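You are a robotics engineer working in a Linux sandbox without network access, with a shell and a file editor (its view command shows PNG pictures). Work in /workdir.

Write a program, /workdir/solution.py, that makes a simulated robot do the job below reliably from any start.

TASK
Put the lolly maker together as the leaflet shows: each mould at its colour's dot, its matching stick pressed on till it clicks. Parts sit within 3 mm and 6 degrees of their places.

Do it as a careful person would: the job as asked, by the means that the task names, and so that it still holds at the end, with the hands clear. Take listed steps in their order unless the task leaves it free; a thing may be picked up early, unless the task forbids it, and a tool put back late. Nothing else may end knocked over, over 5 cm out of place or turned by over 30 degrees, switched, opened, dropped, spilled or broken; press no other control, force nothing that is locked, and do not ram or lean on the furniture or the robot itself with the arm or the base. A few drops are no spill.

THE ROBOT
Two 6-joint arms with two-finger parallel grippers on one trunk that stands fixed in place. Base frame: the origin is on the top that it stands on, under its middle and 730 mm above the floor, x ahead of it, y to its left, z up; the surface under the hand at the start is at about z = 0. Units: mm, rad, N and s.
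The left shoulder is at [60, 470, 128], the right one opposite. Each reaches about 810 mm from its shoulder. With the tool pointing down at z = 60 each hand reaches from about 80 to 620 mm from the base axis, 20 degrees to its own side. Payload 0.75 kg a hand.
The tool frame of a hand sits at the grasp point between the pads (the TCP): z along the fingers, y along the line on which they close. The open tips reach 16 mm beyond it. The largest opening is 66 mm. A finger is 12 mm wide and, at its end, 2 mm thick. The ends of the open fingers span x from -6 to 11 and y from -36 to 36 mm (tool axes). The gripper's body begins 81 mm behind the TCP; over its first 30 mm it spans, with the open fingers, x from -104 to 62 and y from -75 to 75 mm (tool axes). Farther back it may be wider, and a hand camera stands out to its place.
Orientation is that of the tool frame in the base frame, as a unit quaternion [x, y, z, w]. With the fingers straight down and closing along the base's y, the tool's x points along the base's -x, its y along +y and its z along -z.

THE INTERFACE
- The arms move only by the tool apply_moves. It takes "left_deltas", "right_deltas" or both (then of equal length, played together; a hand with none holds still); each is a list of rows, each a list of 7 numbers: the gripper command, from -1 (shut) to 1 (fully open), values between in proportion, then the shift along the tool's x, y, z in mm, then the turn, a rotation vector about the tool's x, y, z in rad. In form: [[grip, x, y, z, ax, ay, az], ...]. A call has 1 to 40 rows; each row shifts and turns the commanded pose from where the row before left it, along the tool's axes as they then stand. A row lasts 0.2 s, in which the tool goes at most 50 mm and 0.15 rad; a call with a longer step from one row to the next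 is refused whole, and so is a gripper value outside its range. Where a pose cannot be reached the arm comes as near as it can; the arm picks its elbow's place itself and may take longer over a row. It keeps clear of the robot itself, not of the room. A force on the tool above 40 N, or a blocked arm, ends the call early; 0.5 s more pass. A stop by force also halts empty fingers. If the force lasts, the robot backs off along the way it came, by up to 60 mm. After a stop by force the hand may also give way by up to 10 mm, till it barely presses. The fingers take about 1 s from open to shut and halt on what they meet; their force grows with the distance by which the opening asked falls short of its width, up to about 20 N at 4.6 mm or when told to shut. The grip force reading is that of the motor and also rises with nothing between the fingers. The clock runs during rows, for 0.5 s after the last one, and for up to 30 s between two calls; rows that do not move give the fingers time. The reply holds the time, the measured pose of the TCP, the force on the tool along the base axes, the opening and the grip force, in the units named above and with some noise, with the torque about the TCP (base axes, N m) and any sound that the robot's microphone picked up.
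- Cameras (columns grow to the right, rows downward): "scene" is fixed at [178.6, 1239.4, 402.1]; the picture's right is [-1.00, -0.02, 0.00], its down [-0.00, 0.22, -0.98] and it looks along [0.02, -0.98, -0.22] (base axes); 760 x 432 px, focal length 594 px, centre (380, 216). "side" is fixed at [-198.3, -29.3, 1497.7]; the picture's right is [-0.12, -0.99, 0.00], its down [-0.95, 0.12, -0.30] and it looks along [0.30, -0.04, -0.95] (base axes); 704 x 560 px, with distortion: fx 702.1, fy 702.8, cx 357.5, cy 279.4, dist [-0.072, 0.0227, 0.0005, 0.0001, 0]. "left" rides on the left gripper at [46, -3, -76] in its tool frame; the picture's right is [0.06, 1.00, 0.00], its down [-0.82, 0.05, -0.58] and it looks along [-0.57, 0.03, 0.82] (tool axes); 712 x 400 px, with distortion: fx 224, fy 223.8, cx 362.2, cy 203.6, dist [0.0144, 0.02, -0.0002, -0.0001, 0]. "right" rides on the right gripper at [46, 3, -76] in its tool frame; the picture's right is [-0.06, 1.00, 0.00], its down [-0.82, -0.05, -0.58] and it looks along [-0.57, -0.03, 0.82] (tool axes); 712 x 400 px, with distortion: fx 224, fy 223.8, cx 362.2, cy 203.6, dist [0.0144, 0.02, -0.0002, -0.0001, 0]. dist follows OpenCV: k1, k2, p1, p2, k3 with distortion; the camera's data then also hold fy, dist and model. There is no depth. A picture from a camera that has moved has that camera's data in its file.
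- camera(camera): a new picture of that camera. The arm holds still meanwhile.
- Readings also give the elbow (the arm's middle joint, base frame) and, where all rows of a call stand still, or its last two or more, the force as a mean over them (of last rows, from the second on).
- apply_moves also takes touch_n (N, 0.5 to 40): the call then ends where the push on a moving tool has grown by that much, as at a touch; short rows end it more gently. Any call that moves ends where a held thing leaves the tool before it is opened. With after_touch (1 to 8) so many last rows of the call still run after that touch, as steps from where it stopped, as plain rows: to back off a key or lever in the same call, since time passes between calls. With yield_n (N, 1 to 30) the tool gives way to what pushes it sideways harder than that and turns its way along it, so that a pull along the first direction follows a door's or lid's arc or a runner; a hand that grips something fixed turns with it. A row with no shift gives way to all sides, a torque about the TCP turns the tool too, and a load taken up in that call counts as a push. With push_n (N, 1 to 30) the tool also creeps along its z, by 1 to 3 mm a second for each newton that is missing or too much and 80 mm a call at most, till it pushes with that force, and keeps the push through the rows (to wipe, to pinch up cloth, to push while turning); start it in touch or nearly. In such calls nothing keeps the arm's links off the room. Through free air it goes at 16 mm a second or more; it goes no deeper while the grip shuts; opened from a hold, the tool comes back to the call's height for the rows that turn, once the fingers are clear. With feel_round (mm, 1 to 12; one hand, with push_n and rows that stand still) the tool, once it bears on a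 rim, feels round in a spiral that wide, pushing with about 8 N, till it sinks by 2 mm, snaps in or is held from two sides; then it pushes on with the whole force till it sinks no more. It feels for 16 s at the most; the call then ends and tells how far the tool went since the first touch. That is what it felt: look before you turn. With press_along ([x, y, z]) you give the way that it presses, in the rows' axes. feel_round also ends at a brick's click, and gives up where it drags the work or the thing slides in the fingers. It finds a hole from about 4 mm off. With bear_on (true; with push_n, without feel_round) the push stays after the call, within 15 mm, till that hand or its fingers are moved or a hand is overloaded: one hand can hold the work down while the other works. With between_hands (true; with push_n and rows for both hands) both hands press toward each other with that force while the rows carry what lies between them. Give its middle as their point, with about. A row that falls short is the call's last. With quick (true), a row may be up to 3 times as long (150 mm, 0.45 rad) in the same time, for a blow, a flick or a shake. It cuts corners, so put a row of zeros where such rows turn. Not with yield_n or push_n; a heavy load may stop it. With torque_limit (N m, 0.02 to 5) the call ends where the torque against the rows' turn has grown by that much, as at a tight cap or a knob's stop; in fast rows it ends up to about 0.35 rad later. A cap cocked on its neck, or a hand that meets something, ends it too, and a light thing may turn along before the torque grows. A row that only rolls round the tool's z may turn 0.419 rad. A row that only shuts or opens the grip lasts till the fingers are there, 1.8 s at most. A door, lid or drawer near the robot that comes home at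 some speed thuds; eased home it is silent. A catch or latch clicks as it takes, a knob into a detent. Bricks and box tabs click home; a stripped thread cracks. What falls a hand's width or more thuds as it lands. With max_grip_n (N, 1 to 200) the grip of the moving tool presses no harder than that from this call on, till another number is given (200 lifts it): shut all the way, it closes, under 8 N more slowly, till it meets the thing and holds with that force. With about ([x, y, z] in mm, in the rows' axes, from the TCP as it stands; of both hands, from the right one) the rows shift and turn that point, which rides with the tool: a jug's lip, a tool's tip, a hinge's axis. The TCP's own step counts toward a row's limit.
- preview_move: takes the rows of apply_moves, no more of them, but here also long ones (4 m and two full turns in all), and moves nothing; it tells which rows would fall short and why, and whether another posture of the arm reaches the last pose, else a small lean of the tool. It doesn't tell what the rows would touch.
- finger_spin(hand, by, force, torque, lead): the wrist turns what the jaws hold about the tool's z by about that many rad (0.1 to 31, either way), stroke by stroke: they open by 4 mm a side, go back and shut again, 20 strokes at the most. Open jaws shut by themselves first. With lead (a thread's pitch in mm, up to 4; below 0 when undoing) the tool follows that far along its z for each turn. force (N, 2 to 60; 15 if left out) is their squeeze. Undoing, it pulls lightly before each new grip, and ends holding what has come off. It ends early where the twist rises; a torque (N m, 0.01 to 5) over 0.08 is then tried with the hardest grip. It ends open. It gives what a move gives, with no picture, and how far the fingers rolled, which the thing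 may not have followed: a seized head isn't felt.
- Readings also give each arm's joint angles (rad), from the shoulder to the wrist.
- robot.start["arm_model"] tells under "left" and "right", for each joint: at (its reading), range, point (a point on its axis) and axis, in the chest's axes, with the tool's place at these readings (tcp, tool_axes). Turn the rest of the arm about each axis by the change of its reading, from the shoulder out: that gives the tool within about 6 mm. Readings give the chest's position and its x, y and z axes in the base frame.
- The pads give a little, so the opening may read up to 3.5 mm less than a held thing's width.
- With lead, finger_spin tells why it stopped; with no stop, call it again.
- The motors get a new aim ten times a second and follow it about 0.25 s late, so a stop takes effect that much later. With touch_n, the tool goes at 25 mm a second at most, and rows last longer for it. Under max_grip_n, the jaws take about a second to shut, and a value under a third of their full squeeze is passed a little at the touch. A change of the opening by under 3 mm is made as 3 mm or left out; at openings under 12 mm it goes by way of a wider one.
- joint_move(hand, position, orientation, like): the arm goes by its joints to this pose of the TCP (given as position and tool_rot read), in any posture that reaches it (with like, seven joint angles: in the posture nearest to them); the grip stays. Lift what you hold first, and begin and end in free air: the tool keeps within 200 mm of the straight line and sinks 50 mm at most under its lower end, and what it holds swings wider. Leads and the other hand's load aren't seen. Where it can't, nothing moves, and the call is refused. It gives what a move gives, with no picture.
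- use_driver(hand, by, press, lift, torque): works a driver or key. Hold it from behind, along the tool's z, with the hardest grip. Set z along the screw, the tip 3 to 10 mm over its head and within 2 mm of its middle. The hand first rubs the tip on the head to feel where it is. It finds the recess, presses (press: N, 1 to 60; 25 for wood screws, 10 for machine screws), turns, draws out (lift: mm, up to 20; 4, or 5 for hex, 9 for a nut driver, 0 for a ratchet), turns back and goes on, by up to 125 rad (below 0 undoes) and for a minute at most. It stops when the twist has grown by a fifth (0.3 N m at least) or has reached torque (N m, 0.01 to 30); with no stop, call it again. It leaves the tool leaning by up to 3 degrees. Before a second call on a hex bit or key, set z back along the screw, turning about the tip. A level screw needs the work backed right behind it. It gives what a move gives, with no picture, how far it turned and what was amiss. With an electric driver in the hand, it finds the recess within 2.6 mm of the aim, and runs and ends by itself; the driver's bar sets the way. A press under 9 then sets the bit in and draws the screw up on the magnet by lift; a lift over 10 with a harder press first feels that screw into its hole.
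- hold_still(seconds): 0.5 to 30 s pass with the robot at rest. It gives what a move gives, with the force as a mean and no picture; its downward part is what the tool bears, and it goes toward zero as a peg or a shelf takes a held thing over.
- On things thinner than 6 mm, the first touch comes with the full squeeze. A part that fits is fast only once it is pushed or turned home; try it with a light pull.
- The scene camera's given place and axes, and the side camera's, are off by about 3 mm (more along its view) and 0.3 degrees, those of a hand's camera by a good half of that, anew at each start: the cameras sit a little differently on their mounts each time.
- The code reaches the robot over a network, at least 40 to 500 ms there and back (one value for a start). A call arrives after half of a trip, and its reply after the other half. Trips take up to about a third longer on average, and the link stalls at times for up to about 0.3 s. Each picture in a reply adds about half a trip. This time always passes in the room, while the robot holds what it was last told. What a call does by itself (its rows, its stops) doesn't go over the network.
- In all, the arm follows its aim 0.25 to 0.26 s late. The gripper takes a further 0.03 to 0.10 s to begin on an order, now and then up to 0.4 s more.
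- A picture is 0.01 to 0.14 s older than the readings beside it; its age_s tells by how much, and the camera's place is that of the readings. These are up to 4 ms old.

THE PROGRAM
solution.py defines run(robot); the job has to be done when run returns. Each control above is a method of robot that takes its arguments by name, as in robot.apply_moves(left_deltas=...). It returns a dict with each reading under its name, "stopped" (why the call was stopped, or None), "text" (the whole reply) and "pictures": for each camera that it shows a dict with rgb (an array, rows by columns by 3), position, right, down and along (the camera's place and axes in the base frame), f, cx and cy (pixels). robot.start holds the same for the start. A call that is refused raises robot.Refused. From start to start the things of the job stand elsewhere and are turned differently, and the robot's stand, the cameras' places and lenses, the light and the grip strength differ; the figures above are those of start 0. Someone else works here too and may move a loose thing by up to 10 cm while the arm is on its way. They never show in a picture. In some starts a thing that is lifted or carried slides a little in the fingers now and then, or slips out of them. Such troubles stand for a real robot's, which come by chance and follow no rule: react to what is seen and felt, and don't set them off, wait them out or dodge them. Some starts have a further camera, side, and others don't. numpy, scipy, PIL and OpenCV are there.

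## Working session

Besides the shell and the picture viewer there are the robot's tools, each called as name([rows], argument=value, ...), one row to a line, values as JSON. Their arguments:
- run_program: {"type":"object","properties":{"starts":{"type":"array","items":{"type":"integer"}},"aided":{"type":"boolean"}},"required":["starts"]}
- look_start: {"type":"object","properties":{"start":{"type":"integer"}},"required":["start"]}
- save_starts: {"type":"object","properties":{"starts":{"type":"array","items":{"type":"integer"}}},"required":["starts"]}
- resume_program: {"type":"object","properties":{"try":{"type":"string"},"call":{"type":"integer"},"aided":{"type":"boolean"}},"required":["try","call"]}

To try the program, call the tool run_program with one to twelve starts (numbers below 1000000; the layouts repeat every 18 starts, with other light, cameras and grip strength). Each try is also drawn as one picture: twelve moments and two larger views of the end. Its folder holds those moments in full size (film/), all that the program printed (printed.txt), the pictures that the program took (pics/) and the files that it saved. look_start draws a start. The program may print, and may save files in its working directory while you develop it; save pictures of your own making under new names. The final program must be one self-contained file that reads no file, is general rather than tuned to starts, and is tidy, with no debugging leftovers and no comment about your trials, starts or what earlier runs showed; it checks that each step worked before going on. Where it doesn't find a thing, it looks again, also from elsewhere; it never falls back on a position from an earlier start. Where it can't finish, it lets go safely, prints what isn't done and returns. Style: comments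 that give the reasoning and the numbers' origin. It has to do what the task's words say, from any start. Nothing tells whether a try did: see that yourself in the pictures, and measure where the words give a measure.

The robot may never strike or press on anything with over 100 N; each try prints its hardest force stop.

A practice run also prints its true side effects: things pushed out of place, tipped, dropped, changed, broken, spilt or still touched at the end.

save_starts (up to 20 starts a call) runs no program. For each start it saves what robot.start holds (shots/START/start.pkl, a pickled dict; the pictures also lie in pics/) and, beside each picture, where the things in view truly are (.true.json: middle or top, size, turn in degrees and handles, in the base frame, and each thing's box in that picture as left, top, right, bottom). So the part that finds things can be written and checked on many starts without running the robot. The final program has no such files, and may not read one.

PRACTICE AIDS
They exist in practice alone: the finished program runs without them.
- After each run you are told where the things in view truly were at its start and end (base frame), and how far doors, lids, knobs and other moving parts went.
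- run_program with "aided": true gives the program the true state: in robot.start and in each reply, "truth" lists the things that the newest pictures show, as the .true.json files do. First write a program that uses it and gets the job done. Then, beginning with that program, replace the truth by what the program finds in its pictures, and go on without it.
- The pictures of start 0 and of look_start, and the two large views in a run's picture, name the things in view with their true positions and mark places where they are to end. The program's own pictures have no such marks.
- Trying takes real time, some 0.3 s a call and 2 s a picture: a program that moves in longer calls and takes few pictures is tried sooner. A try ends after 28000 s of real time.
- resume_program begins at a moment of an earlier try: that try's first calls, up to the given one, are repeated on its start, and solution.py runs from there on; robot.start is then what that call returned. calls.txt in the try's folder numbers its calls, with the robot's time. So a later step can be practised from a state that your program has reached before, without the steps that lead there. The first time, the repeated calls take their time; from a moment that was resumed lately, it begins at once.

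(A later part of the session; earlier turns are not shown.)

```bash
cd /workdir && cat src/40* src/45* src/50*
```

```text
# ------------------------------------------------------------------------------------------------
# Moving an arm.
# ------------------------------------------------------------------------------------------------

WIDE_OPEN = 66.0
# Friction leaves each joint short of its command. Reading less command, as measured: first after
# the reading has grown, then after it has fallen. The shoulder's grows as the upper arm leans out.
LAG = np.array([[-2.5, -1, -1, -3, -3.5, -3], [2.5, 27, 15, 3, 3.5, 3]]) / 1000
LAG_BY_LEAN = np.array([[0, 6, 0, 0, 0, 0], [0, 27, 0, 0, 0, 0]]) / 1000
# Joints slip in steps of some 3 mrad, so errors under these aren't worth turning round for.
SLACK = np.array([1.2, 4, 2, 2, 2, 3]) / 1000
# In free air friction makes the upward force read up to 10 N, so more than this is a touch.
BEARING = 13.0


class Setback(Exception):
    """A step didn't go as meant; it can be begun again from a new look."""


class Arm(Kinematics):
    def __init__(self, robot, side):
        super().__init__(robot.start, side)
        self.robot, self.asked_opening = robot, WIDE_OPEN
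        self.drift, self.falling = np.zeros(6), np.zeros(6, int)
        self.sign = 1 if side == "left" else -1
        # The part in the fingers, its pose in the tool frame, and the sounds of the part last gone for.
        self.load, self.held, self.sounds = None, None, []
        self.take_in(robot.start)
        self.command, self.command_known = self.joints, False

    def call(self, control, **arguments):
        try:
            reply = getattr(self.robot, control)(**arguments)
        except self.robot.Refused as refusal:
            self.command_known = False
            raise Setback(f"the robot refused a call: {refusal}") from None
        if reply.get("heard"):
            self.sounds.append(str(reply["heard"]))
        return reply

    def take_in(self, reply):
        self.reply = reply
        # The left arm's waist and its two rolling joints count the other way round.
        signs = [-self.sign, 1, 1, -self.sign, 1, -self.sign]
        self.joints = np.delete(reply[f"{self.side}_joint angles"], 2) * signs
        self.opening = reply[f"{self.side}_opening"]
        self.force = np.array(reply[f"{self.side}_ft_force"])

    def pose(self):
        return self.tool(self.joints)

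    def look(self):
        return View(self, self.call("camera", camera=self.side)["pictures"][self.side], self.opening)

    def play(self, commands, **options):
        """Sends the command through a list of postures, one row for each."""
        rows = []
        for command in commands:
            step = difference(inv(forward(self.command)) @ forward(command), np.eye(4))
            rows.append([2 * self.asked_opening / WIDE_OPEN - 1, *step.tolist()])
            self.command = command
        for first in range(0, len(rows), 40):
            self.take_in(self.call("apply_moves", **{f"{self.side}_deltas": rows[first:first + 40]}, **options))
            if self.reply["stopped"]:
                # After a stop the robot commands about the pose that it measures.
                self.command, self.command_known = self.joints, False
                raise Setback(self.reply["stopped"])

    def renew_command(self):
        """Rows are relative to the command; a joint move, made in free air, sets that exactly."""
        if not self.command_known:
            self.command = self.joints
            tool = self.shoulder @ forward(self.command)
            self.take_in(self.call("joint_move", hand=self.side, position=tool[:3, 3].tolist(),
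                                   orientation=Rotation.from_matrix(tool[:3, :3]).as_quat().tolist(),
                                   like=self.reply[f"{self.side}_joint angles"]))
            self.command_known = True

    def lag(self, q):
        return (LAG + LAG_BY_LEAN * np.sin(q[1] + CRANK))[self.falling, range(6)] + self.drift

    def move(self, postures, pace):
        """Goes through postures at pace mm a row, leading each joint by its lag."""
        aims, at = [self.command], self.joints
        for q in postures:
            falling = (q < at).astype(int)
            moving = np.abs(q - at) > np.where(falling == self.falling, 0.001, SLACK)
            turning = moving & (falling != self.falling)
            self.falling = np.where(moving, falling, self.falling)
            if turning.any() and np.abs(q - at).max() > 0.01:
                # Taking up the slack first makes all joints set off together.
                aims.append(np.where(turning, at - self.lag(at), aims[-1]))
            aims.append(np.where(moving, q - self.lag(q), aims[-1]))
            at = np.where(moving, q, at)
        self.play([command for start, end in zip(aims, aims[1:]) for command in between(start, end, pace)])
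        # The lags also drift by up to 15 mrad. What a touch holds back says nothing about that.
        if self.force[2] < BEARING:
            self.drift = np.clip(self.drift + 0.6 * moving * np.clip(self.joints - at, -0.01, 0.01), -0.015, 0.015)

    def line(self, target, pace=12):
        """Takes the tool straight to a pose."""
        start = self.pose()
        gap = difference(target, start)
        count = int(max(norm(gap[:3]) / 20, norm(gap[3:]) / 0.1)) + 1
        postures = [self.solve(nudged(start, gap * (k + 1) / count)) for k in range(count)]
        if postures[-1] is None:
            raise Setback("the pose is out of reach")
        self.move([q for q in postures if q is not None], pace)

    def farthest(self, tool, way, most):
        """A pose shifted along a direction by most, or by as much of it as is within reach."""
        shifted = [shift(*distance * way) @ tool for distance in np.arange(most, 0, -5)]
        return next((one for one in shifted if self.solve(one) is not None), tool)

    def back_off(self, way, most):
        self.line(self.farthest(self.pose(), way, most), 10)

    def settle(self, target, points=((0, 0, 12),), sideways=0.8, height=2.5):
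        """Goes to a pose, and corrects till points of the tool frame are at their places."""
        for tries in range(12):
            self.line(target)
            error = (apply(self.pose(), points) - apply(target, points)) / (1 + 0.06 * tries)
            near = norm(error[:, :2], axis=1).max() < sideways and np.abs(error[:, 2]).max() < height
            if near or self.force[2] > BEARING:
                break
        LOG("settle", tries, np.round(error * (1 + 0.06 * tries), 1).tolist())

    def feel(self, target, way, distances):
        """Comes to a pose along a direction, stopping at these distances from it, till it bears on
        something. Returns how far short of the pose it ends."""
        for distance in distances:
            self.line(shift(*-distance * way) @ target)
            if self.force[2] > BEARING:
                break
        return (target - self.pose())[:3, 3] @ way

    def set_fingers(self, opening, **options):
        self.asked_opening = opening
        self.play([self.command] * 3, **options)


def between(start, end, pace):
    """Evenly spaced postures up to end, within pace mm and well within a row's 0.15 rad."""
    tools = np.array([forward(q) for q in np.linspace(start, end, 9)])
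    length = norm(np.diff(tools[:, :3, 3], axis=0), axis=1).max()
    angle = max(norm(difference(b, a)[3:]) for a, b in zip(tools, tools[1:]))
    count = int(8 * max(length / pace, angle / 0.12)) + 1
    return list(np.linspace(start, end, count + 1)[1:])


# ------------------------------------------------------------------------------------------------
# Keeping clear of things.
# ------------------------------------------------------------------------------------------------

def box(xs, ys, zs):
    return np.array(list(itertools.product(xs, ys, zs)), float)


# The hand behind its fingers, in the tool frame: the rail, the camera, the bracket across from it
# and the wrist. They fill the outline that the robot's description gives.
HAND_BODY = [box((-25, 25), (-76, 76), (-111, -55)), box((25, 64), (-25, 25), (-115, -68)),
             box((-107, -25), (-28, 28), (-150, -98)), box((-42, 42), (-42, 42), (-245, -111))]
BODY_PLANES, FINGER_PLANES = ([np.unique(ConvexHull(corners).equations.round(6), axis=0) for corners in pieces]
                              for pieces in (HAND_BODY, (FINGER, KNUCKLE)))
# More room than this makes no difference.
AMPLE = 30.0


class Room:
    """Measures how far a hand and its load stay from a cloud of points and from the floor."""

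    def __init__(self, points, floor):
        self.floor, self.tree = floor, cKDTree(points)
        self.columns = np.vstack([points.T, np.ones(len(points))])

    def round_hand(self, tool, opening):
        finger = FINGER + [0, opening / 2, 0]
        corners = apply(tool, np.vstack([finger, finger * [1, -1, 1], *HAND_BODY]))
        gap = min(np.min(corners[:, 2] - self.floor(corners)), AMPLE)
        if gap < -10:
            return gap
        x, y, z, _ = local = inv(tool) @ self.columns
        # Both fingers are checked as one, by folding the points over the hand's middle plane.
        np.abs(y, out=y)
        reach = max(gap, 0)
        local = local[:, (y < 76 + reach) & (z < 16 + reach) & (x < 64 + reach) & (x > -107 - reach)]
        folded = local - [[0], [opening / 2], [0], [0]]
        return min((planes @ points).max(0).min(initial=gap)
                   for points, pieces in ((local, BODY_PLANES), (folded, FINGER_PLANES)) for planes in pieces)

    def round_load(self, points):
        return min(self.tree.query(points, distance_upper_bound=AMPLE)[0].min(), AMPLE)


# ------------------------------------------------------------------------------------------------
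# What is where on the table.
# ------------------------------------------------------------------------------------------------

# The table is mapped in cells of 2.5 mm.
CELL, MAP_CORNER, MAP_SIZE = 2.5, np.array([20.0, -780.0]), (272, 624)
CELLS = np.dstack([*(MAP_CORNER[:, None, None] + CELL * np.indices(MAP_SIZE)), np.zeros(MAP_SIZE)])
# The robot's own camera pole, and the foot plate and turret of each arm.
ROBOT = np.vstack([outline(z, radius, radius, x=x, y=y)
                   for x, y, radius, top in ((0, 0, 50, 500), (60, 470, 105, 20), (60, 470, 75, 190),
                                             (60, -470, 105, 20), (60, -470, 75, 190))
                   for z in np.arange(top, 0, -15)])
# The room for all that is known without looking: nothing stands higher than a stick on its mould,
# but for the leaflet at the back of the table.
UNSEEN = Room(ROBOT, lambda points: np.interp(points[:, 0], (490, 580), (140, LEAFLET_TOP)))
SHAPES = {"base": BASE, "frame": FRAME, "mould": MOULD, "stick": STICK, "holders": HOLDERS}
# How far each part must come down onto its place: the posts, the ring's height or the blade.
WAY_IN = {"frame": POST_TOP - POST_SHOULDER, "mould": POST_SHOULDER + 32 - PLATE_TOP, "stick": 60.0}


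def resting(kind, axis, *angles):
    """Poses of a part that is tilted about an axis and touches the level z = 0."""
    tilts = [turn(axis, angle * DEG) for angle in angles]
    return [shift(z=-apply(tilt, SHAPES[kind].vertices)[:, 2].min()) @ tilt for tilt in tilts]


# How parts come to rest, by the faces of their convex hulls. A stick lies on its cap and handle or
# its cap and blade, or stands in a holder or a mould.
ATTITUDES = {"frame": resting("frame", "x", 0, 52, 180), "mould": resting("mould", "y", 0, 90, 180),
             "stick": resting("stick", "y", 108, 77, 0)}


def spread(x, y, z, about_x, about_y, about_z):
    return np.array([x, y, z, about_x * DEG, about_y * DEG, about_z * DEG])


def flat_pose(x, y, heading):
    return shift(x, y) @ turn("z", heading)


def dots_in(view, orders):
    """The longest row of the base's dots in a picture: its colour order, and the dots' slots and pixels."""
    # A dot has 172 mm2, of which blur can leave a third in its full colour.
    spots = [(colour, pixel, view.on_level(pixel, PLATE_TOP)[0]) for colour in HUES
             for pixel, area, mask in view.patches(colour, PLATE_TOP)
             if 50 < area < 250 and not np.any(mask & view.blind)]
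    best = (None, [], [])
    for order, (a, b) in itertools.product(orders, itertools.combinations(spots, 2)):
        slots = order.index(b[0]) - order.index(a[0])
        if slots and abs(norm(b[2] - a[2]) / abs(slots) - PITCH) < 0.15 * PITCH:
            step = (b[2] - a[2]) / slots
            row = [(order.index(colour), pixel) for colour, pixel, point in spots
                   if norm(point - a[2] - step * (order.index(colour) - order.index(a[0]))) < 7]
            if len(row) > max(2, len(best[1])):
                best = (order, *map(np.array, zip(*row)))
    return best


def base_at(view, slots, pixels):
    """The base's pose from some of its dots."""
    (step_x, step_y, _), middle = np.polyfit(slots - 2, view.on_level(pixels, PLATE_TOP), 1)
    return shift(*middle[:2]) @ turn("z", np.arctan2(step_y, step_x)) @ shift(y=-DOT_SIDE)


def overhead(views, colour, z):
    """A map of a colour at a height, from all pictures that see it, the nearer ones counting more."""
    total, weights = np.zeros(MAP_SIZE), np.zeros(MAP_SIZE)
    for view in views:
        values, seen = view.shows(colour, CELLS + [0, 0, z])
        weight = seen * (300 / norm(CELLS + [0, 0, z] - view.camera[:3, 3], axis=2)) ** 3
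        total, weights = total + weight * values, weights + weight
    return np.divide(total, weights, out=np.full(MAP_SIZE, np.nan), where=weights > 0.05)


def best_match(chart, inside, beside, headings, allowed=True):
    """The level pose at which a map is highest over some points against others, and by how much."""
    chart = np.nan_to_num(chart - np.nanmedian(chart)).astype(np.float32)
    half = int(max(norm(points[:, :2], axis=1).max() for points in (inside, beside)) / CELL) + 2
    best = (-np.inf, None)
    for heading in headings:
        kernel = np.zeros((2 * half + 1,) * 2, np.float32)
        for points, sign in ((inside, 1), (beside, -1)):
            cells = np.round(apply(turn("z", heading), points)[:, :2] / CELL).astype(int) + half
            np.add.at(kernel, tuple(cells.T), sign / len(points))
        scores = np.where(allowed, cv2.filter2D(chart, -1, kernel, borderType=cv2.BORDER_CONSTANT), -np.inf)
        if scores.max() > best[0]:
            best = (scores.max(), flat_pose(*CELLS.reshape(-1, 3)[scores.argmax(), :2], heading))
    return best


def field(low_x, high_x, half_y, hole=(0, 0, 0)):
    """Points that fill a level rectangle, but for a smaller one given in the same way."""
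    x, y = np.mgrid[low_x:high_x:2.0, -half_y:half_y:2.0].reshape(2, -1) + 1
    return np.c_[x, y, 0 * x][(x < hole[0]) | (x > hole[1]) | (np.abs(y) > hole[2])]


class Thing:
    def __init__(self, kind, colour="white"):
        self.kind, self.colour, self.shape = kind, colour, SHAPES[kind]
        self.name = kind if colour == "white" else f"{colour} {kind}"
        self.parts = [(self.shape, colour)]
        self.place, self.seated, self.sounds = None, False, []
        # How often each pair of an arm and a grasp has failed with it.
        self.failures = Counter()

    def points(self):
        return apply(self.place, self.shape.points)

    def middle(self):
        return apply(self.place, self.shape.middle)

    def clicked(self):
        return any(word in sound for sound in self.sounds for word in ("snap", "click"))

    def distance(self, place):
        """How far it is from a pose, in mm and in degrees. It is the same after half a turn."""
        angle = min(norm(difference(self.place @ way, place)[3:]) for way in (np.eye(4), HALF_TURN))
        return norm(self.middle() - apply(place, self.shape.middle)), angle / DEG


class Scene:
    def __init__(self):
        self.base, self.frame, self.holders = Thing("base"), Thing("frame"), Thing("holders")
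        self.moulds, self.sticks = [], []
        self.fixtures, self.trays, self.before_leaflet = ROBOT, [], None

    def set_order(self, order):
        self.order = order
        self.moulds, self.sticks = ([Thing(kind, colour) for colour in order] for kind in ("mould", "stick"))
        self.base.parts = list(zip(DOTS, order))

    def parts(self):
        """The loose parts in the leaflet's order, which goes along the row of dots."""
        return [self.frame, *self.moulds, *self.sticks]

    def home(self, thing):
        if thing.kind == "frame":
            return self.base.place @ shift(z=POST_SHOULDER)
        along = PITCH * (self.order.index(thing.colour) - 2)
        return self.base.place @ shift(along, 0, PLATE_TOP + MOULD_HEIGHT * (thing.kind == "stick"))

    def at_home(self, thing):
        """Whether a part is on its post, in its ring or in its mould, even if not all the way down."""
        if thing.place is None:
            return False
        *sideways, height = (thing.place - self.home(thing))[:3, 3]
        # A sleeve beside its post puts the frame's middle 8.5 mm off; a stick can lean by 12 mm.
        return (norm(sideways) < (7 if thing.kind == "frame" else 15) and -10 < height < WAY_IN[thing.kind] - 10
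                and thing.distance(self.home(thing))[1] < 30)

    def bears_another(self, thing):
        """Whether the frame has a mould in it, or a mould its stick."""
        borne = {"frame": self.moulds, "mould": self.twins(thing), "stick": []}[thing.kind]
        return self.at_home(thing) and any(map(self.at_home, borne))

    def move_base(self, place):
        """What is on the base goes along with it."""
        if self.base.place is not None:
            for thing in filter(self.at_home, self.parts()):
                thing.place = place @ inv(self.base.place) @ thing.place
        self.base.place = place

    def others(self, *but):
        return [thing for thing in (self.base, self.holders, *self.parts())
                if thing.place is not None and thing not in but]

    def cloud(self, *but):
        return np.vstack([self.fixtures] + [thing.points() for thing in self.others(*but)])

    def floor(self, points):
        """How high the floor is under points."""
        level = np.zeros(len(points))
        for tray in self.trays:
            level[(np.abs(apply(inv(tray), points)[:, :2]) < TRAY_HALF).all(1)] = TRAY_FLOOR
        return level

    def room(self, thing=None):
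        """The room without one thing. If that lies on the floor, it tells the floor's height there."""
        if not self.trays:
            return UNSEEN
        raised = 0
        if thing is not None and thing.place is not None:
            points = thing.points()
            raised = np.min(points[:, 2] - self.floor(points))
        return Room(self.cloud(thing), lambda points: self.floor(points) + raised * (abs(raised) < 3))

    def twins(self, thing):
        return [other for other in self.others(thing) if other.colour == thing.colour != "white"]

    def fit(self, thing, views, guess, doubt, pivot=None, reach=6):
        """Fits a thing's pose to pictures, from a guess that may be off by doubt about a pivot.

        Returns the pose, how many points of its outline are in sight, and what share lies on edges.
        """
        pivot = shift(*apply(guess, thing.shape.middle)) if pivot is None else pivot
        cloud, screens = self.cloud(thing), []
        for view in views:
            screens.append(view.depths(cloud))
            # No edge shows against a thing of the same colour, even if that is behind.
            for twin in self.twins(thing):
                screens[-1][view.depths(twin.points()) < 1000] = 0
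        moved, place = np.zeros(6), guess
        for reach in (reach, reach, max(0.7 * reach, 3), 3, 3, 2):
            matrix, vector, in_sight, on_edge = map(sum, zip(*(
                view.evidence(thing.parts, place, pivot @ shift(*moved[:3]), reach, screen)
                for view, screen in zip(views, screens))))
            moved += np.linalg.solve(matrix + np.diag(doubt ** -2.0), vector - moved / doubt ** 2)
            place = pivot @ twist(moved) @ inv(pivot) @ guess
        return place, in_sight, on_edge / max(in_sight, 1)

    def fit_near(self, thing, views, guess, doubt, pivot, steps, reach):
        """Like fit; but if that goes badly, also from the guess moved by each twist about the pivot."""
        best = self.fit(thing, views, guess, doubt, pivot, reach)
        for step in steps:
            if best[2] > (0.66 if thing.kind == "frame" else 0.85):
                break
            other = self.fit(thing, views, pivot @ twist(step) @ inv(pivot) @ guess, doubt, pivot, reach)
            if other[1] > 0.6 * best[1] and other[2] > best[2] + 0.08:
                best = other
        return best

    def fit_across(self, thing, views, guess, doubt, reach=6):
        """Like fit, for pictures from far apart. They disagree by 2 mm or so, which isn't held against it."""
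        place = self.fit(thing, views, guess, doubt, reach=reach)[0]
        _, counts, shares = zip(*(self.fit(thing, [view], place, spread(1.5, 1.5, 1, 0.7, 0.7, 1), reach=4) for view in views))
        return place, sum(counts), np.dot(counts, shares) / max(sum(counts), 1)

    @staticmethod
    def best_views(views, point, count):
        """The pictures that show most of the space round a point, the near ones first."""
        ball = point + box(*[(-25, 0, 25)] * 3)
        worth = [view.sees(view.project(ball)).mean() ** 2 / norm(view.camera[:3, 3] - point) for view in views]
        return [views[k] for k in np.argsort(worth)[::-1][:count] if worth[k] > 0.2 / 600]

    def seeds(self, views, votes, colour):
        """Points where the rays through a colour's patches meet that colour in other pictures too."""
        found = []
        for view in views:
            for pixel, area, _ in view.patches(colour, 20, taken=votes[view] == 0):
                ray = np.vstack([view.on_level(pixel, z) for z in np.arange(8, 135, 4)])
                support = sum(other.read(votes[other], other.project(ray)) for other in views)
                point = ray[np.argmax(np.convolve(support, np.ones(5), "same"))]
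                cell = np.round((point[:2] - MAP_CORNER) / CELL).astype(int)
                on_table = np.all((cell >= 0) & (cell < MAP_SIZE)) and self.before_leaflet[tuple(cell)]
                if area > 250 and support.max() > 1.5 and on_table:
                    found.append((support.max() * area, point))
        seeds = []
        for _, point in sorted(found, key=lambda seed: -seed[0]):
            if all(norm(point - seed) > 15 for seed in seeds):
                seeds.append(point)
        return seeds[:6]

    def find_coloured(self, thing, views):
        """Tries a mould or stick in each attitude and heading at each patch of its colour."""
        votes = {view: view.votes(thing.colour, sum(view.depths(twin.points()) < 1000 for twin in self.twins(thing)))
                 for view in views}

        def poll(place, near):
            return np.mean([view.poll(votes[view], thing.shape, place) for view in near])

        tries = []
        for seed in self.seeds(views, votes, thing.colour):
            near = self.best_views(views, seed, 5)
            for rank, attitude in enumerate(ATTITUDES[thing.kind] if len(near) > 1 else ()):
                centred = shift(*-apply(attitude, thing.shape.middle)) @ attitude

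                def placed(numbers):
                    return shift(*numbers[:3]) @ turn("z", numbers[3]) @ centred

                best = np.r_[seed, 0]
                for step in (8, 8, 4, 4, 2):
                    # All round first, then a step each way along x, y and z.
                    turns = np.arange(0, 360, 20) if step == 8 else np.array([0, -2, 2]) * step
                    for moves in (np.outer(turns, [0, 0, 0, DEG]),
                                  *(np.outer([0, -step, step], axis) for axis in np.eye(4)[:3])):
                        best = max(best + moves, key=lambda numbers: poll(placed(numbers), near))
                tries.append((poll(placed(best), near), 1 - 0.07 * rank, placed(best), near))
        fits = []
        for _, likelihood, place, near in sorted(tries, key=lambda one: -one[0] * one[1])[:4]:
            place, in_sight, share = self.fit_across(thing, near, place, spread(8, 8, 8, 12, 12, 15))
            if in_sight > 40 and share > 0.6:
                fits.append((poll(place, near) * share * likelihood, place))
        return max(fits, key=lambda pair: pair[0])[1] if fits else None

    def views_of(self, thing, views, place):
        ends = (-100, 0, 100) if thing.kind in ("frame", "base") else (0,)
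        near = [view for x in ends
                for view in self.best_views(views, apply(place, thing.shape.middle + [x, 0, 0]), 6 - len(ends))]
        return list(dict.fromkeys(near))

    def find_frame(self, views):
        """Looks for the pattern of the frame's rings from above, in each attitude."""
        fits = []
        for attitude in ATTITUDES["frame"]:
            rings = apply(attitude, FRAME.points[FRAME.points[:, 2] > 27])
            around = field(-140, 140, 42) + [0, rings[:, 1].mean(), 0]
            around = around[cKDTree(rings[:, :2]).query(around[:, :2])[0] > 5]
            _, place = best_match(overhead(views, "thin white", rings[:, 2].mean() + 3), rings, around,
                                  np.arange(0, 360, 3) * DEG, self.before_leaflet)
            place = shift(z=3) @ place @ attitude
            if near := self.views_of(self.frame, views, place):
                fits.append(self.fit_across(self.frame, near, place, spread(6, 6, 4, 5, 5, 3), reach=4))
        LOG("frames", [round(f[2], 2) for f in fits])
        place, _, share = max(fits, key=lambda fit: fit[2], default=(None, 0, 0))
        return place if share > 0.6 else None

    def find_base(self, views):
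        """Finds the base by its dots; tells whether it did."""
        rows = [(view, *dots_in(view, [self.order])[1:]) for view in views]
        view, slots, pixels = max(rows, key=lambda row: len(row[1]))
        if len(slots):
            self.move_base(base_at(view, slots, pixels))
            place, _, share = self.fit(self.base, [row[0] for row in rows if len(row[1])], self.base.place,
                                       spread(5, 5, 0.5, 0.1, 0.1, 3))
            self.move_base(place)
        return len(slots) > 0

    def find_parts(self, views):
        """Looks for each part where it was last known, then for the missing ones everywhere."""
        for thing in reversed(self.parts()):
            # Little shows of a part that bears another, but it can't have left its place either.
            if thing.place is None or self.bears_another(thing):
                continue
            near = self.views_of(thing, views, thing.place)
            place, in_sight, share = (self.fit_across(thing, near, thing.place, spread(2, 2, 2, 3, 3, 4))
                                      if near else (None, 0, 0))
            LOG("again", thing.name, in_sight, round(share, 2))
            if in_sight > 30 and share > 0.65:
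                thing.place = place
            elif not self.at_home(thing) or (in_sight > 60 and share < 0.4):
                thing.place = None
        for thing in self.parts():
            if thing.place is None:
                thing.place = self.find_frame(views) if thing.kind == "frame" else self.find_coloured(thing, views)
            thing.seated = thing.seated and self.at_home(thing) and thing.distance(self.home(thing))[0] < 8

    def find_fixtures(self, views):
        """Maps what is only in the way: the leaflet, the two trays and the sticks' holders."""
        _, leaflet = best_match(overhead(views, "white", 0), field(0, 70, 210), field(-30, 70, 240, (0, 70, 210)),
                                np.arange(-15, 16, 2) * DEG, CELLS[..., 0] > 380)
        depth, across, _ = np.moveaxis(apply(inv(leaflet), CELLS), 2, 0)
        self.before_leaflet = (depth < -5) | (np.abs(across) > 215)
        not_wood = 1 - overhead(views, "wood", 3)
        inside = (-TRAY_HALF[0], *TRAY_HALF)
        self.trays = [best_match(not_wood, field(*inside, np.multiply(inside, 0.8)), field(*np.multiply(inside, 1.1), inside),
                                 np.arange(-20, 21, 2) * DEG, self.before_leaflet & (side * CELLS[..., 1] > 100))[1]
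                      for side in (1, -1)]
        self.fixtures = np.vstack([ROBOT, apply(leaflet, LEAFLET), *(apply(tray, RIM.points) for tray in self.trays)])
        # The holders may be on either tray, either way round.
        self.holders.place, _, share = max(
            (self.fit(self.holders, self.best_views(views, tray[:3, 3], 6), tray @ way, spread(8, 8, 2, 0.5, 0.5, 3), reach=9)
             for tray in self.trays for way in (np.eye(4), HALF_TURN)), key=lambda fit: fit[2])
```

```bash
cd /workdir && cat src/55* src/60*
```

```text
# ------------------------------------------------------------------------------------------------
# Choosing how to take a part and where to put it. One pick and put is a leg. A part that no leg
# brings to its place is first set down where the other hand, or another grasp, can go on with it.
# ------------------------------------------------------------------------------------------------

@dataclass(eq=False)
class Grasp:
    pose: np.ndarray    # the tool's, in the part's frame
    width: float
    opening: float
    cost: float
    drop: float         # how far above its place the part is let go; nan if it can't go there so


Leg = namedtuple("Leg", "cost arm grasp goal final")
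NO_LEG = Leg(np.inf, None, None, None, False)
# The hand comes and goes along its fingers, from this far back; the camera then sees past them.
STANDOFF = 75.0


def grasps(shape, point, widths, closings, tilts, depths, cost, drop=0.0):
    """Grasps at a point of a part, where it has round ends and these widths along x and y.

    The fingers close at an angle from y, are tilted about that line from straight above, and reach
    one of the depths past the point. Grasps in which the hand would hit the part are left out.
    """
    room = Room(shape.points, lambda points: -np.inf)
    for closing, tilt, depth, flip in itertools.product(closings, tilts, depths, (np.eye(4), HALF_TURN)):
        # The pads' middle is 3 mm along the tool's x, their end 16 mm along its z.
        tool = (shift(*point) @ turn("z", closing * DEG) @ DOWN @ turn("y", tilt * DEG)
                @ flip @ shift(-3, 0, depth - 16))
        width = widths[0] + (widths[1] - widths[0]) * np.cos(closing * DEG)
        opening = min(width + 12, WIDE_OPEN)
        if min(room.round_hand(tool, gap) for gap in (width + 4, opening)) > 1:
            yield Grasp(tool, width, opening, cost + min(abs(tilt), 45) / 15 + 0.3 * (max(depths) - depth), drop)


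def both_ways(*angles):
    return sorted({sign * angle for angle in angles for sign in (1, -1)})


# Fingers close on the flat sides or on the round ends. Closing askew holds less well, but lets the
# hand lean away from something tall that a part has fallen beside.
SIDES, ENDS, ASKEW = (90,), (0,), both_ways(15, 30)
MOUTH, HANDLE, CAP, BLADE = (26.9, 42.9), (12, 24), (32.8, 48.8), (4, 13)
GRASPS = {
    # The fingers go into two rings and hold the one between, so the long frame can't see-saw.
    "frame": [grasp for k in (0, 1, -1) for grasp in grasps(
        FRAME, (PITCH * k, 0, 28), (59.4, 59.4), SIDES, both_ways(0, 15, 30, 45), (9,), 8 * abs(k))],
    "mould": [*grasps(MOULD, (0, 0, 66), MOUTH, SIDES, both_ways(0, 15, 30), (12,), 0),
              *grasps(MOULD, (0, 0, 66), MOUTH, ENDS, both_ways(0, 15, 30, 45, 60, 75, 90), (10, 7), 2),
              *grasps(MOULD, (0, 0, 66), MOUTH, both_ways(12, 20), both_ways(60, 90), (5, 2.5), 12, np.nan),
              *grasps(MOULD, (0, 0, 25), (24.6, 40.6), ENDS, both_ways(90, 115, 135), (8,), 8, np.nan),
              *grasps(MOULD, (0, 0, 40), (26.3, 42.3), both_ways(12, 20), both_ways(90, 120), (5, 2.5), 14, np.nan)],
    # Only a hand that comes along a stick can press it home. One that comes from the side leaves it
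    # in its mould at a height at which the hand still clears the other moulds.
    "stick": [*grasps(STICK, (0, 0, 14), HANDLE, SIDES, both_ways(0, 15, 30), (8,), 0),
              *grasps(STICK, (0, 0, 14), HANDLE, ENDS, both_ways(0, 15, 30), (8,), 2),
              *grasps(STICK, (0, 0, 16), HANDLE, ENDS, both_ways(45, 57, 63, 70, 77), (7, 5.5, 4), 3, 16),
              *grasps(STICK, (0, 0, 24), HANDLE, ENDS, both_ways(90, 105), (6, 4), 3, 16),
              *grasps(STICK, (0, 0, 31), HANDLE, ENDS, both_ways(108, 120), (5,), 5, np.nan),
              *grasps(STICK, (0, 0, 2), CAP, ENDS, both_ways(75, 90, 108, 120, 135), (8,), 7, np.nan),
              *grasps(STICK, (0, 0, 2), CAP, ASKEW, both_ways(75, 108, 135), (8, 6), 14, np.nan),
              *grasps(STICK, (0, 0, 14), HANDLE, ASKEW, both_ways(75, 100), (6,), 14, np.nan),
              *[grasp for z, cost in ((-18, 2), (-28, 2), (-42, 4)) for grasp in grasps(
                  STICK, (0, 0, z), BLADE, ENDS, both_ways(75, 90, 105, 120, 135), (11, 7), cost, np.nan)],
              *grasps(STICK, (0, 0, -22), BLADE, ASKEW, both_ways(75, 105, 135), (10, 7), 12, np.nan)]}


def strain(q):
    """What a posture costs. A straight elbow follows sluggishly, and under 0.8 rad its friction alone
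    reads as nearly the 40 N at which the robot stops. A wrist joint near its end has no play left."""
    if q is None:
        return np.inf
    play = np.minimum(q - LOWEST, HIGHEST - q)[3:].min()
    return 10 * max(1 - q[2], 0) + 25 * max(0.8 - q[2], 0) + 10 * max(0.3 - play, 0)


def handling(arm, grasp, place, room, rise):
    """What it costs to take or leave a part at a place, lifting or lowering it by rise."""
    tool = place @ grasp.pose
    way = [tool, tool @ shift(z=-25), tool @ shift(z=-STANDOFF), shift(z=25) @ tool, shift(z=rise) @ tool]
    if any(arm.solve(stop) is None for stop in way):
        return np.inf
    gap = AMPLE
    for stop in way:
        gap = min(gap, room.round_hand(stop, grasp.opening))
        if gap < 1:
            return np.inf
    return strain(arm.solve(tool)) + 12 / gap


def resting_places(thing, attitude, room):
    """Poses in which a part could be set down on free floor, each with what its crowding costs."""
    footprint = np.unique(np.round(apply(attitude, thing.shape.points) * [0.125, 0.125, 0]), axis=0) * 8
    for x, y, heading in itertools.product(range(120, 451, 30), range(-420, 301, 30), range(0, 360, 30)):
        place = flat_pose(x, y, heading * DEG)
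        # The trays' rims are among the things that it has to keep off.
        gap = room.round_load(apply(place, footprint) + [0, 0, TRAY_RIM])
        if gap > 15:
            yield 60 / gap + abs(y) / 300, shift(z=room.floor(place[None, :3, 3])[0]) @ place @ attitude


def stopover(thing, scene, attitude, starts, ends):
    """The best leg to a resting place: one of the starts puts it there, one of the ends takes it on."""
    room, bare = scene.room(thing), Room(np.zeros((0, 3)), lambda points: 0)
    stages = [[leg for leg in legs if bare.round_hand(attitude @ leg.grasp.pose, leg.grasp.opening) > 1][:12]
              for legs in (starts, ends) if legs]
    places = []
    for crowding, place in resting_places(thing, attitude, room) if all(stages) else ():
        # Postures are quick to judge, and give a least cost by which to spare most clearance checks.
        least = crowding + sum(min(leg.cost + strain(leg.arm.solve(place @ leg.grasp.pose)) for leg in legs)
                               for legs in stages)
        places.append((least, crowding, place))
    best = NO_LEG
    for least, crowding, place in sorted(places, key=lambda one: one[0])[:150]:
        if least < best.cost:
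            first, *onward = [cheapest(leg._replace(cost=leg.cost + handling(leg.arm, leg.grasp, place, room, 60))
                                       for leg in legs) for legs in stages]
            cost = crowding + first.cost + sum(leg.cost for leg in onward)
            best = cheapest([best, Leg(cost, first.arm, first.grasp, place, False)])
    return best


def cheapest(legs):
    return min(legs, key=lambda leg: leg.cost, default=NO_LEG)


def plan(thing, arms, scene, reluctance):
    """The next leg for a part; a stopover is chosen only if it saves more than reluctance."""
    room, home = scene.room(thing), scene.home(thing)
    # A part that is already on its way in needs no lift, and a stick then needs a hand that can press.
    inside = scene.at_home(thing)
    way_in = 12 if inside else WAY_IN[thing.kind] + 10
    starts, ends, direct = [], [], []
    for arm, grasp in itertools.product(arms, GRASPS[thing.kind]):
        cost = grasp.cost + 3 * thing.failures[arm, grasp]
        start = cost + handling(arm, grasp, thing.place, room, 12 if inside else 70)
        starts.append(Leg(start, arm, grasp, None, False))
        if grasp.drop == 0 or (grasp.drop > 0 and not inside):
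            final = []
            for goal in (shift(z=grasp.drop) @ home @ way for way in (np.eye(4), HALF_TURN)):
                # The camera has the dots in sight only from their own side of the base.
                behind = apply(inv(home) @ goal @ grasp.pose, arm.mount[:3, 3])[1] > 0
                if not inside or goal[:3, 0] @ thing.place[:3, 0] > 0:
                    end = handling(arm, grasp, goal, room, way_in - grasp.drop) + grasp.drop / 4 + 3 * behind
                    final.append(Leg(end, arm, grasp, goal, True))
            leg = cheapest(final)
            ends.append(leg._replace(cost=leg.cost + cost))
            direct.append(leg._replace(cost=leg.cost + start))
    starts, ends = ([leg for leg in sorted(legs, key=lambda leg: leg.cost) if leg.cost < np.inf]
                    for legs in (starts, ends))
    if not starts or not ends:
        raise Setback(f"no hand can {'reach the place of' if starts else 'take'} the {thing.name}")
    best = cheapest(direct)
    if best.cost < (np.inf if inside else starts[0].cost + ends[0].cost + reluctance):
        return best
    # Where no one stopover will do, a part is at least brought out into the open.
    usual, tilted, _ = ATTITUDES[thing.kind]
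    for attitude, onward in ((usual, ends), (tilted, ends), (usual, [])):
        relay = stopover(thing, scene, attitude, starts, onward)
        best = cheapest([best, relay._replace(cost=relay.cost + reluctance)])
        if best.cost < np.inf:
            return best
    raise Setback(f"there is no way to bring the {thing.name} to its place")



# ------------------------------------------------------------------------------------------------
# The job.
# ------------------------------------------------------------------------------------------------

# The points of each part that have to find their way in.
LEADING = {"frame": [(-POST, 0, 0), (POST, 0, 0)], "mould": [(0, 0, 0)], "stick": [(0, 0, -7)]}
# Other starts for a fit: where a part may have rolled to, and how it may have slid in the fingers.
SMALL_SHIFTS = [sign * 7 * axis for axis in np.eye(6)[2::-1] for sign in (1, -1)]
SLIDES = [spread(x, 0, z, 0, angle, 0) for x, z in ((0, 0), (0, 6), (5, 0), (-5, 0), (0, 12))
          for angle in (0, 12, -12, 25, -25)][1:]


class Job:
    def __init__(self, robot):
        self.arms = [Arm(robot, "right"), Arm(robot, "left")]
        self.scene, self.calibrated = Scene(), False
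        self.random = np.random.default_rng(0)
        # While a part is in the fingers: the leg that would put it back.
        self.way_back = None

    # ---- Getting about ----

    def travel(self, arm, goal):
        """Takes an arm and its load through free air to a posture, as high over things as that needs."""
        if goal is None:
            raise Setback("the pose is out of reach")
        arm.renew_command()
        room = self.scene.room(arm.load)

        def gap(q):
            tool = arm.tool(q)
            gap = room.round_hand(tool, arm.opening)
            if arm.load:
                points = apply(tool @ arm.held, arm.load.shape.points[::7])
                gap = min(gap, room.round_load(points), np.min(points[:, 2] - room.floor(points)))
            return gap

        def raised(q, lift):
            """Over a posture: straight up, and by leaning the shoulder back, which goes at any reach."""
            over = arm.solve(shift(z=400 * lift) @ arm.tool(q)) if lift else None
            return [np.maximum(q - [0, lift, 0, 0, 0, 0], LOWEST)] + [over] * (over is not None)

        ends = [(arm.tool(q)[:3, 3], gap(q)) for q in (arm.joints, goal)]
        best, best_spare = None, -np.inf
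        for corners in ([arm.joints, first, last, goal]
                        for lifts in sorted(itertools.product((0, 0.1, 0.22, 0.4), repeat=2), key=sum)
                        for first in raised(arm.joints, lifts[0]) for last in raised(goal, lifts[1])):
            way = [q for a, b in zip(corners, corners[1:]) for q in between(a, b, 15)]
            gaps = np.array([gap(q) for q in way])
            # The room asked for grows from what the two ends have; 25 mm are wished for, 8 needed.
            asked = np.min([0.8 * end_gap + 0.12 * norm([arm.tool(q)[:3, 3] - end for q in way], axis=1)
                            for end, end_gap in ends], axis=0)
            spare = np.min(gaps - np.minimum(asked, 25))
            if spare > best_spare and np.min(gaps - np.minimum(asked, 8)) > -3:
                best, best_spare = corners, spare
            if spare > -1:
                break
        if best is None:
            raise Setback("there is no clear way")
        arm.move([b for a, b in zip(best, best[1:]) if np.any(a != b)] or [goal], 35)
        if np.abs(arm.joints - goal).max() > 0.05:
            arm.command_known = False
            raise Setback("the arm didn't get where it was sent")

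    def park(self, arm):
        parked = arm.solve(shift(300, 480 * arm.sign, 260) @ DOWN)
        if np.abs(parked - arm.joints).max() > 0.1:
            self.travel(arm, parked)

    def make_way_for(self, arm):
        self.park(self.arms[1 - self.arms.index(arm)])

    def look_from(self, arm, posture):
        """A picture is of use even if the arm stops short of the posture, as it tells its own place."""
        with suppress(Setback):
            self.travel(arm, posture)
        return arm.look()

    # ---- Calibrating ----

    @staticmethod
    def high_postures(arm, point, distances):
        """Postures from which a point is seen, with the hand clear of whatever may stand on the table."""
        # Within 200 mm of its own shoulder's axis the hand gets in the arm's way.
        return np.array([q for distance in distances for q, _ in arm.viewpoints(point, distance)
                         if UNSEEN.round_hand(arm.tool(q), WIDE_OPEN) >= AMPLE and norm(forward(q)[:2, 3]) > 200])

    def sweep(self, arm, from_elsewhere):
        """Pictures of an arm's half of the table, from the middle outward."""
        self.make_way_for(arm)
        stops = [(195, -25), (245, -8), (335, -5), (370, 15)]
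        for y in (0, 200, 400, 600) if from_elsewhere else (90, 300, 510):
            for x, lean in stops:
                if from_elsewhere:
                    postures = self.high_postures(arm, (2 * x - 280, y * arm.sign, 20), (270, 340))
                    posture = self.random.choice(postures) if len(postures) else arm.joints
                else:
                    posture = arm.solve(shift(x, y * arm.sign, 225) @ turn("y", -lean * DEG) @ DOWN)
                yield self.look_from(arm, posture)
            stops.reverse()

    def first_sight_of_base(self):
        """Reads the dots' order; returns the base's rough pose."""
        for from_elsewhere, arm in itertools.product((False, True), self.arms):
            for view in self.sweep(arm, from_elsewhere):
                order, slots, pixels = dots_in(view, list(itertools.permutations(HUES)))
                if len(slots) == 5:
                    # A row reads the same from either end, but the plate lies on one side of it only.
                    sides = [base_at(view, s, pixels) for s in (slots, 4 - slots)]
                    white = [view.shows("white", apply(side, DOT_PLACES + [0, 25, 0])) for side in sides]
                    if all(seen.sum() > 1 for _, seen in white):
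                        side = int(np.argmax([np.median(values[seen]) for values, seen in white]))
                        self.scene.set_order(order[::-1] if side else order)
                        return sides[side]
        raise Setback("the base isn't in sight")

    def calibrate(self):
        """Finds the arms' errors from pictures of the base's dots, taken in very unlike postures."""
        for arm in self.arms:
            arm.set_errors(np.zeros(18))
        base, sightings = self.first_sight_of_base(), []
        right, left = self.arms
        # The first arm looks again at the end, which would show if the base was moved meanwhile.
        for arm, count in ((right, 9), (left, 9), (right, 2)):
            self.make_way_for(arm)
            postures = self.high_postures(arm, apply(base, DOT_PLACES[2]), (230, 280, 340))
            chosen = [view.joints for view, _, _ in sightings if view.arm is arm] or [arm.joints]
            tour = []
            for _ in range(count):
                unlike = norm((postures[:, None] - (chosen + tour)) * [3, 2, 2, 1, 1.5, 0.7], axis=2).min(1)
                tour.append(postures[np.argmax(unlike)])
            while tour:
                view = self.look_from(arm, tour.pop(int(np.argmin(norm(np.array(tour) - arm.joints, axis=1)))))
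                _, slots, pixels = dots_in(view, [self.scene.order])
                if len(slots):
                    sightings.append((view, slots, pixels))
        misses = self.adjust(base, sightings)
        LOG("cal", {a.side: a.errors.copy() for a in self.arms}, misses)
        fewest = min(sum(view.arm is arm for view, _, _ in sightings) for arm in self.arms)
        if fewest < 5 or np.sum(misses > 1.5) > 1:
            raise Setback("the pictures of the base don't agree")
        self.calibrated = True

    def adjust(self, base, sightings):
        """Fits both arms' errors and the base's pose; returns how far each picture is off, in pixels."""
        def residuals(numbers):
            for arm, errors in zip(self.arms, numbers[3:].reshape(2, 18)):
                arm.set_errors(errors * SPREAD)
            self.scene.base.place = base @ flat_pose(*(numbers[:3] * [20, 20, 0.05]))
            dots, rows = apply(self.scene.base.place, DOT_PLACES), []
            for view, slots, pixels in sightings:
                view.camera = view.arm.tool(view.joints) @ view.arm.mount
                rows.append((view.project(dots[slots]) - pixels).ravel())
            return rows

        # A dot's middle is good to about 0.3 pixels.
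        best = least_squares(lambda numbers: np.r_[np.concatenate(residuals(numbers)) / 0.3, numbers[3:]],
                             np.zeros(39), loss="soft_l1", f_scale=2)
        return np.array([np.abs(row).max() for row in residuals(best.x)])

    # ---- Looking ----

    def survey(self):
        """Finds everything on the table anew, looking from other places while something is missing."""
        scene, views = self.scene, []
        for from_elsewhere in (False, True, True):
            views += [view for arm in self.arms for view in self.sweep(arm, from_elsewhere)]
            scene.find_fixtures(views)
            if scene.find_base(views):
                scene.find_parts(views)
                LOG("survey", {t.name: t.place for t in scene.others()}, [t.name for t in scene.parts() if t.place is None])
                if all(thing.place is not None for thing in scene.parts()):
                    break

    def measure(self, thing, view, doubt, reach=8):
        """Corrects a thing's pose by a picture, which has to show it about there."""
        place, in_sight, share = self.scene.fit_near(thing, [view], thing.place, doubt, shift(*thing.middle()),
                                                     SMALL_SHIFTS, reach)
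        if in_sight > 15:
            if share < 0.55:
                raise Setback(f"the {thing.name} isn't where it was expected")
            thing.place = place

    def measure_load(self, arm, view):
        """Corrects the pose of the part in the fingers. The pads leave it free along x and z and about y."""
        thing = arm.load
        thing.place, _, share = self.scene.fit_near(thing, [view], view.tool @ arm.held, spread(2, 0.7, 2, 1.5, 4, 3),
                                                    view.tool, SLIDES, 8)
        if share < 0.5:
            raise Setback(f"the {thing.name} doesn't sit in the fingers as it did")
        arm.held = inv(view.tool) @ thing.place

    def measure_base(self, view):
        """Corrects the base's pose by its dots, and checks by them and its moulds that it wasn't moved."""
        scene = self.scene
        place, in_sight, share = scene.fit(scene.base, [view], scene.base.place, spread(3, 3, 0.5, 0.1, 0.1, 2),
                                           pivot=shift(*apply(scene.base.place, DOT_PLACES[2])), reach=8)
        if in_sight > 25 and share > 0.6:
            scene.move_base(place)
            return
        fits = [scene.fit(mould, [view], mould.place, spread(2, 2, 2, 2, 2, 2)) for mould in scene.moulds if mould.seated]
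        if max([in_sight] + [fit[1] for fit in fits]) > 25 and not any(fit[1] > 15 and fit[2] > 0.6 for fit in fits):
            raise Setback("the base isn't where it was")

    # ---- Handling ----

    def take(self, arm, thing, grasp):
        """Comes to a part along the fingers, measuring it twice on the way, and grips it."""
        self.make_way_for(arm)
        arm.asked_opening, arm.sounds = grasp.opening, thing.sounds
        standoff = thing.place @ grasp.pose @ shift(z=-STANDOFF)
        self.travel(arm, arm.solve(standoff))
        self.measure(thing, arm.look(), spread(3, 3, 3, 4, 4, 4))
        try:
            arm.settle(thing.place @ grasp.pose @ shift(z=-28), sideways=1.5)
            self.measure(thing, arm.look(), spread(1.5, 1.5, 1.5, 2, 2, 2), reach=5)
            tool = thing.place @ grasp.pose
            if arm.feel(tool, tool[:3, 2], (21, 14, 8, 3)) > 10:
                raise Setback(f"something holds up the fingers on their way to the {thing.name}")
            arm.settle(tool, sideways=1.2, height=1.2)
            arm.set_fingers(0)
            # The pads give by up to 3.5 mm.
            if not -5 < arm.opening - grasp.width < 3:
                raise Setback(f"the fingers didn't close on the {thing.name} as meant")
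        except Setback:
            arm.set_fingers(grasp.opening)
            arm.line(standoff)
            raise
        self.way_back = Leg(0, arm, grasp, thing.place, False)
        arm.load, arm.held = thing, inv(arm.pose()) @ thing.place
        # The pads have brought it to their middle.
        arm.held = shift(y=-apply(arm.held, grasp.pose[:3, 3])[1]) @ arm.held

    def bring_over(self, arm, goal, height):
        """Carries the part in the fingers to about that height over a goal."""
        self.travel(arm, arm.solve(arm.farthest(goal @ inv(arm.held), UP, height)))

    def set_down(self, arm, goal, height):
        """Lowers the part in the fingers, by feel from that height on, till it rests."""
        tool = goal @ inv(arm.held)
        arm.settle(shift(z=height) @ tool, sideways=1.5)
        if arm.feel(tool, -UP, [*np.arange(height - 6, 6, -6), 4, 2, 0, -2, -4]) > 6:
            raise Setback(f"the {arm.load.name} didn't come down to the table")

    def put_in(self, leg, way_in):
        """Lowers the part in the fingers into its place from way_in above it, trying anew if it catches."""
        arm, thing, scene = leg.arm, leg.arm.load, self.scene
        on_base = inv(scene.base.place) @ leg.goal

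        def tool(rise=0):
            return shift(z=rise) @ scene.base.place @ on_base @ inv(arm.held)

        def check():
            view = arm.look()
            self.measure_load(arm, view)
            self.measure_base(view)

        check()
        for _ in range(4):
            arm.settle(tool(way_in + 7), sideways=2)
            check()
            leading = apply(arm.held, LEADING[thing.kind])
            arm.settle(tool(way_in + 4), leading, 1.0 if thing.kind == "frame" else 1.3)
            if thing.kind != "stick":
                short = arm.feel(tool(), -UP, [*np.arange(way_in - 1, 3, -6), 2, 0, -2, -4, -6, -8, -10])
                LOG("short", round(short, 1), arm.force)
                if short < 4.5:
                    return
            # Over its last 30 mm a stick rubs in its mould and would lift it, so from there it only goes on.
            elif arm.feel(tool(), -UP, np.arange(way_in, 12 - leg.grasp.drop, -6)) + leg.grasp.drop < 45:
                if not leg.grasp.drop:
                    self.press(arm, tool(), leading)
                return
            LOG("retry")
            arm.line(shift(z=way_in + 7 - (arm.pose() - tool())[2, 3]) @ arm.pose(), 6)
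        raise Setback(f"the {thing.name} doesn't go down to its place")

    @staticmethod
    def press(arm, tool, leading):
        """Presses a stick on, a little harder with each step, till it clicks."""
        def height():
            return (arm.pose() - tool)[2, 3]

        for aim in np.r_[np.arange(height() - 4, 11, -4), 9, 7, 5, np.arange(3, -30, -1.5)]:
            # A push fit takes up to 25 N, friction reads as 7 more, and the robot stops at 40.
            if (arm.load.clicked() and height() < 3) or arm.force[2] > 33 or norm(arm.force) > 37:
                break
            if aim == 9:
                arm.settle(shift(z=aim) @ tool, leading, 1.0, 5)
            else:
                arm.line(shift(z=aim) @ tool)
        LOG("press", arm.load.clicked(), aim, (arm.pose() - tool)[:3, 3], arm.force)
        arm.line(shift(z=0.5) @ arm.pose())

    @staticmethod
    def release(arm, grasp):
        thing, arm.load = arm.load, None
        thing.place = arm.pose() @ arm.held
        arm.set_fingers(grasp.opening)
        arm.back_off(-arm.pose()[:3, 2], STANDOFF)

    def do_leg(self, thing, leg):
        arm, scene = leg.arm, self.scene
        inside = scene.at_home(thing) and leg.final
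        self.take(arm, thing, leg.grasp)
        way_in = 4 if inside else WAY_IN[thing.kind] - leg.grasp.drop
        if not inside:
            thing.sounds.clear()
            arm.back_off(UP, 80)
            self.measure_load(arm, arm.look())
            self.bring_over(arm, leg.goal, way_in + 50 if leg.final else 60)
        if leg.final:
            self.put_in(leg, way_in)
        else:
            self.measure_load(arm, arm.look())
            self.set_down(arm, leg.goal, 14)
        self.release(arm, leg.grasp)
        if leg.final and leg.grasp.drop:
            # It may have fallen onto the rim or have stayed as it was; the next look will tell.
            thing.place = shift(z=10) @ scene.home(thing)
            return
        self.measure(thing, arm.look(), spread(3, 3, 3, 5, 5, 6))
        if leg.final:
            distance, angle = thing.distance(scene.home(thing))
            LOG("seated", round(distance, 1), round(angle, 1))
            thing.seated = distance < 6 and angle < 9 and (thing.kind != "stick" or thing.clicked())

    def bring_home(self, thing):
        if thing.place is None:
            raise Setback(f"the {thing.name} isn't in sight")
        for legs in range(6):
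            leg = plan(thing, self.arms, self.scene, 4 + 6 * legs)
            LOG("leg", thing.name, leg)
            # It counts as failed till it is known not to have.
            thing.failures[leg.arm, leg.grasp] += 1
            self.do_leg(thing, leg)
            thing.failures[leg.arm, leg.grasp] -= 1
            if thing.seated:
                return
        raise Setback(f"the {thing.name} doesn't get to its place")

    # ---- Recovering ----

    def free_hand(self, arm):
        """Gets a hand empty and up. A part that it holds is left in its place or goes back."""
        thing, leg = arm.load, self.way_back
        if thing:
            thing.place = arm.pose() @ arm.held
            if arm.opening < leg.grasp.width - 6:
                thing.place, arm.load = None, None
                arm.set_fingers(leg.grasp.opening)
            elif self.scene.at_home(thing):
                self.release(arm, leg.grasp)
        if arm.pose()[2, 3] < 200:
            arm.back_off(UP, 80)
        if arm.load:
            try:
                # That is high enough for a stick that came out of a holder.
                self.bring_over(arm, leg.goal, 110)
                self.set_down(arm, leg.goal, 72)
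            finally:
                self.release(arm, leg.grasp)
        arm.asked_opening = WIDE_OPEN

    def run(self):
        """Each round begins with a look at everything; the job is done when that finds all in place."""
        for _ in range(25):
            try:
                for arm in self.arms:
                    self.free_hand(arm)
                if not self.calibrated:
                    self.calibrate()
                self.survey()
                missing = [thing for thing in self.scene.parts() if not thing.seated]
                if not missing:
                    break
                for thing in missing:
                    self.bring_home(thing)
            except Setback as setback:
                LOG("setback", str(setback))
                print(f"Looking again, as {setback}.")
        for arm in self.arms:
            with suppress(Setback):
                self.free_hand(arm)
                self.park(arm)
        missing = [thing.name for thing in self.scene.parts() if not thing.seated]
        print(f"Not in place: {', '.join(missing)}." if missing else "The lolly maker is put together.")


def run(robot):
    Job(robot).run()
```

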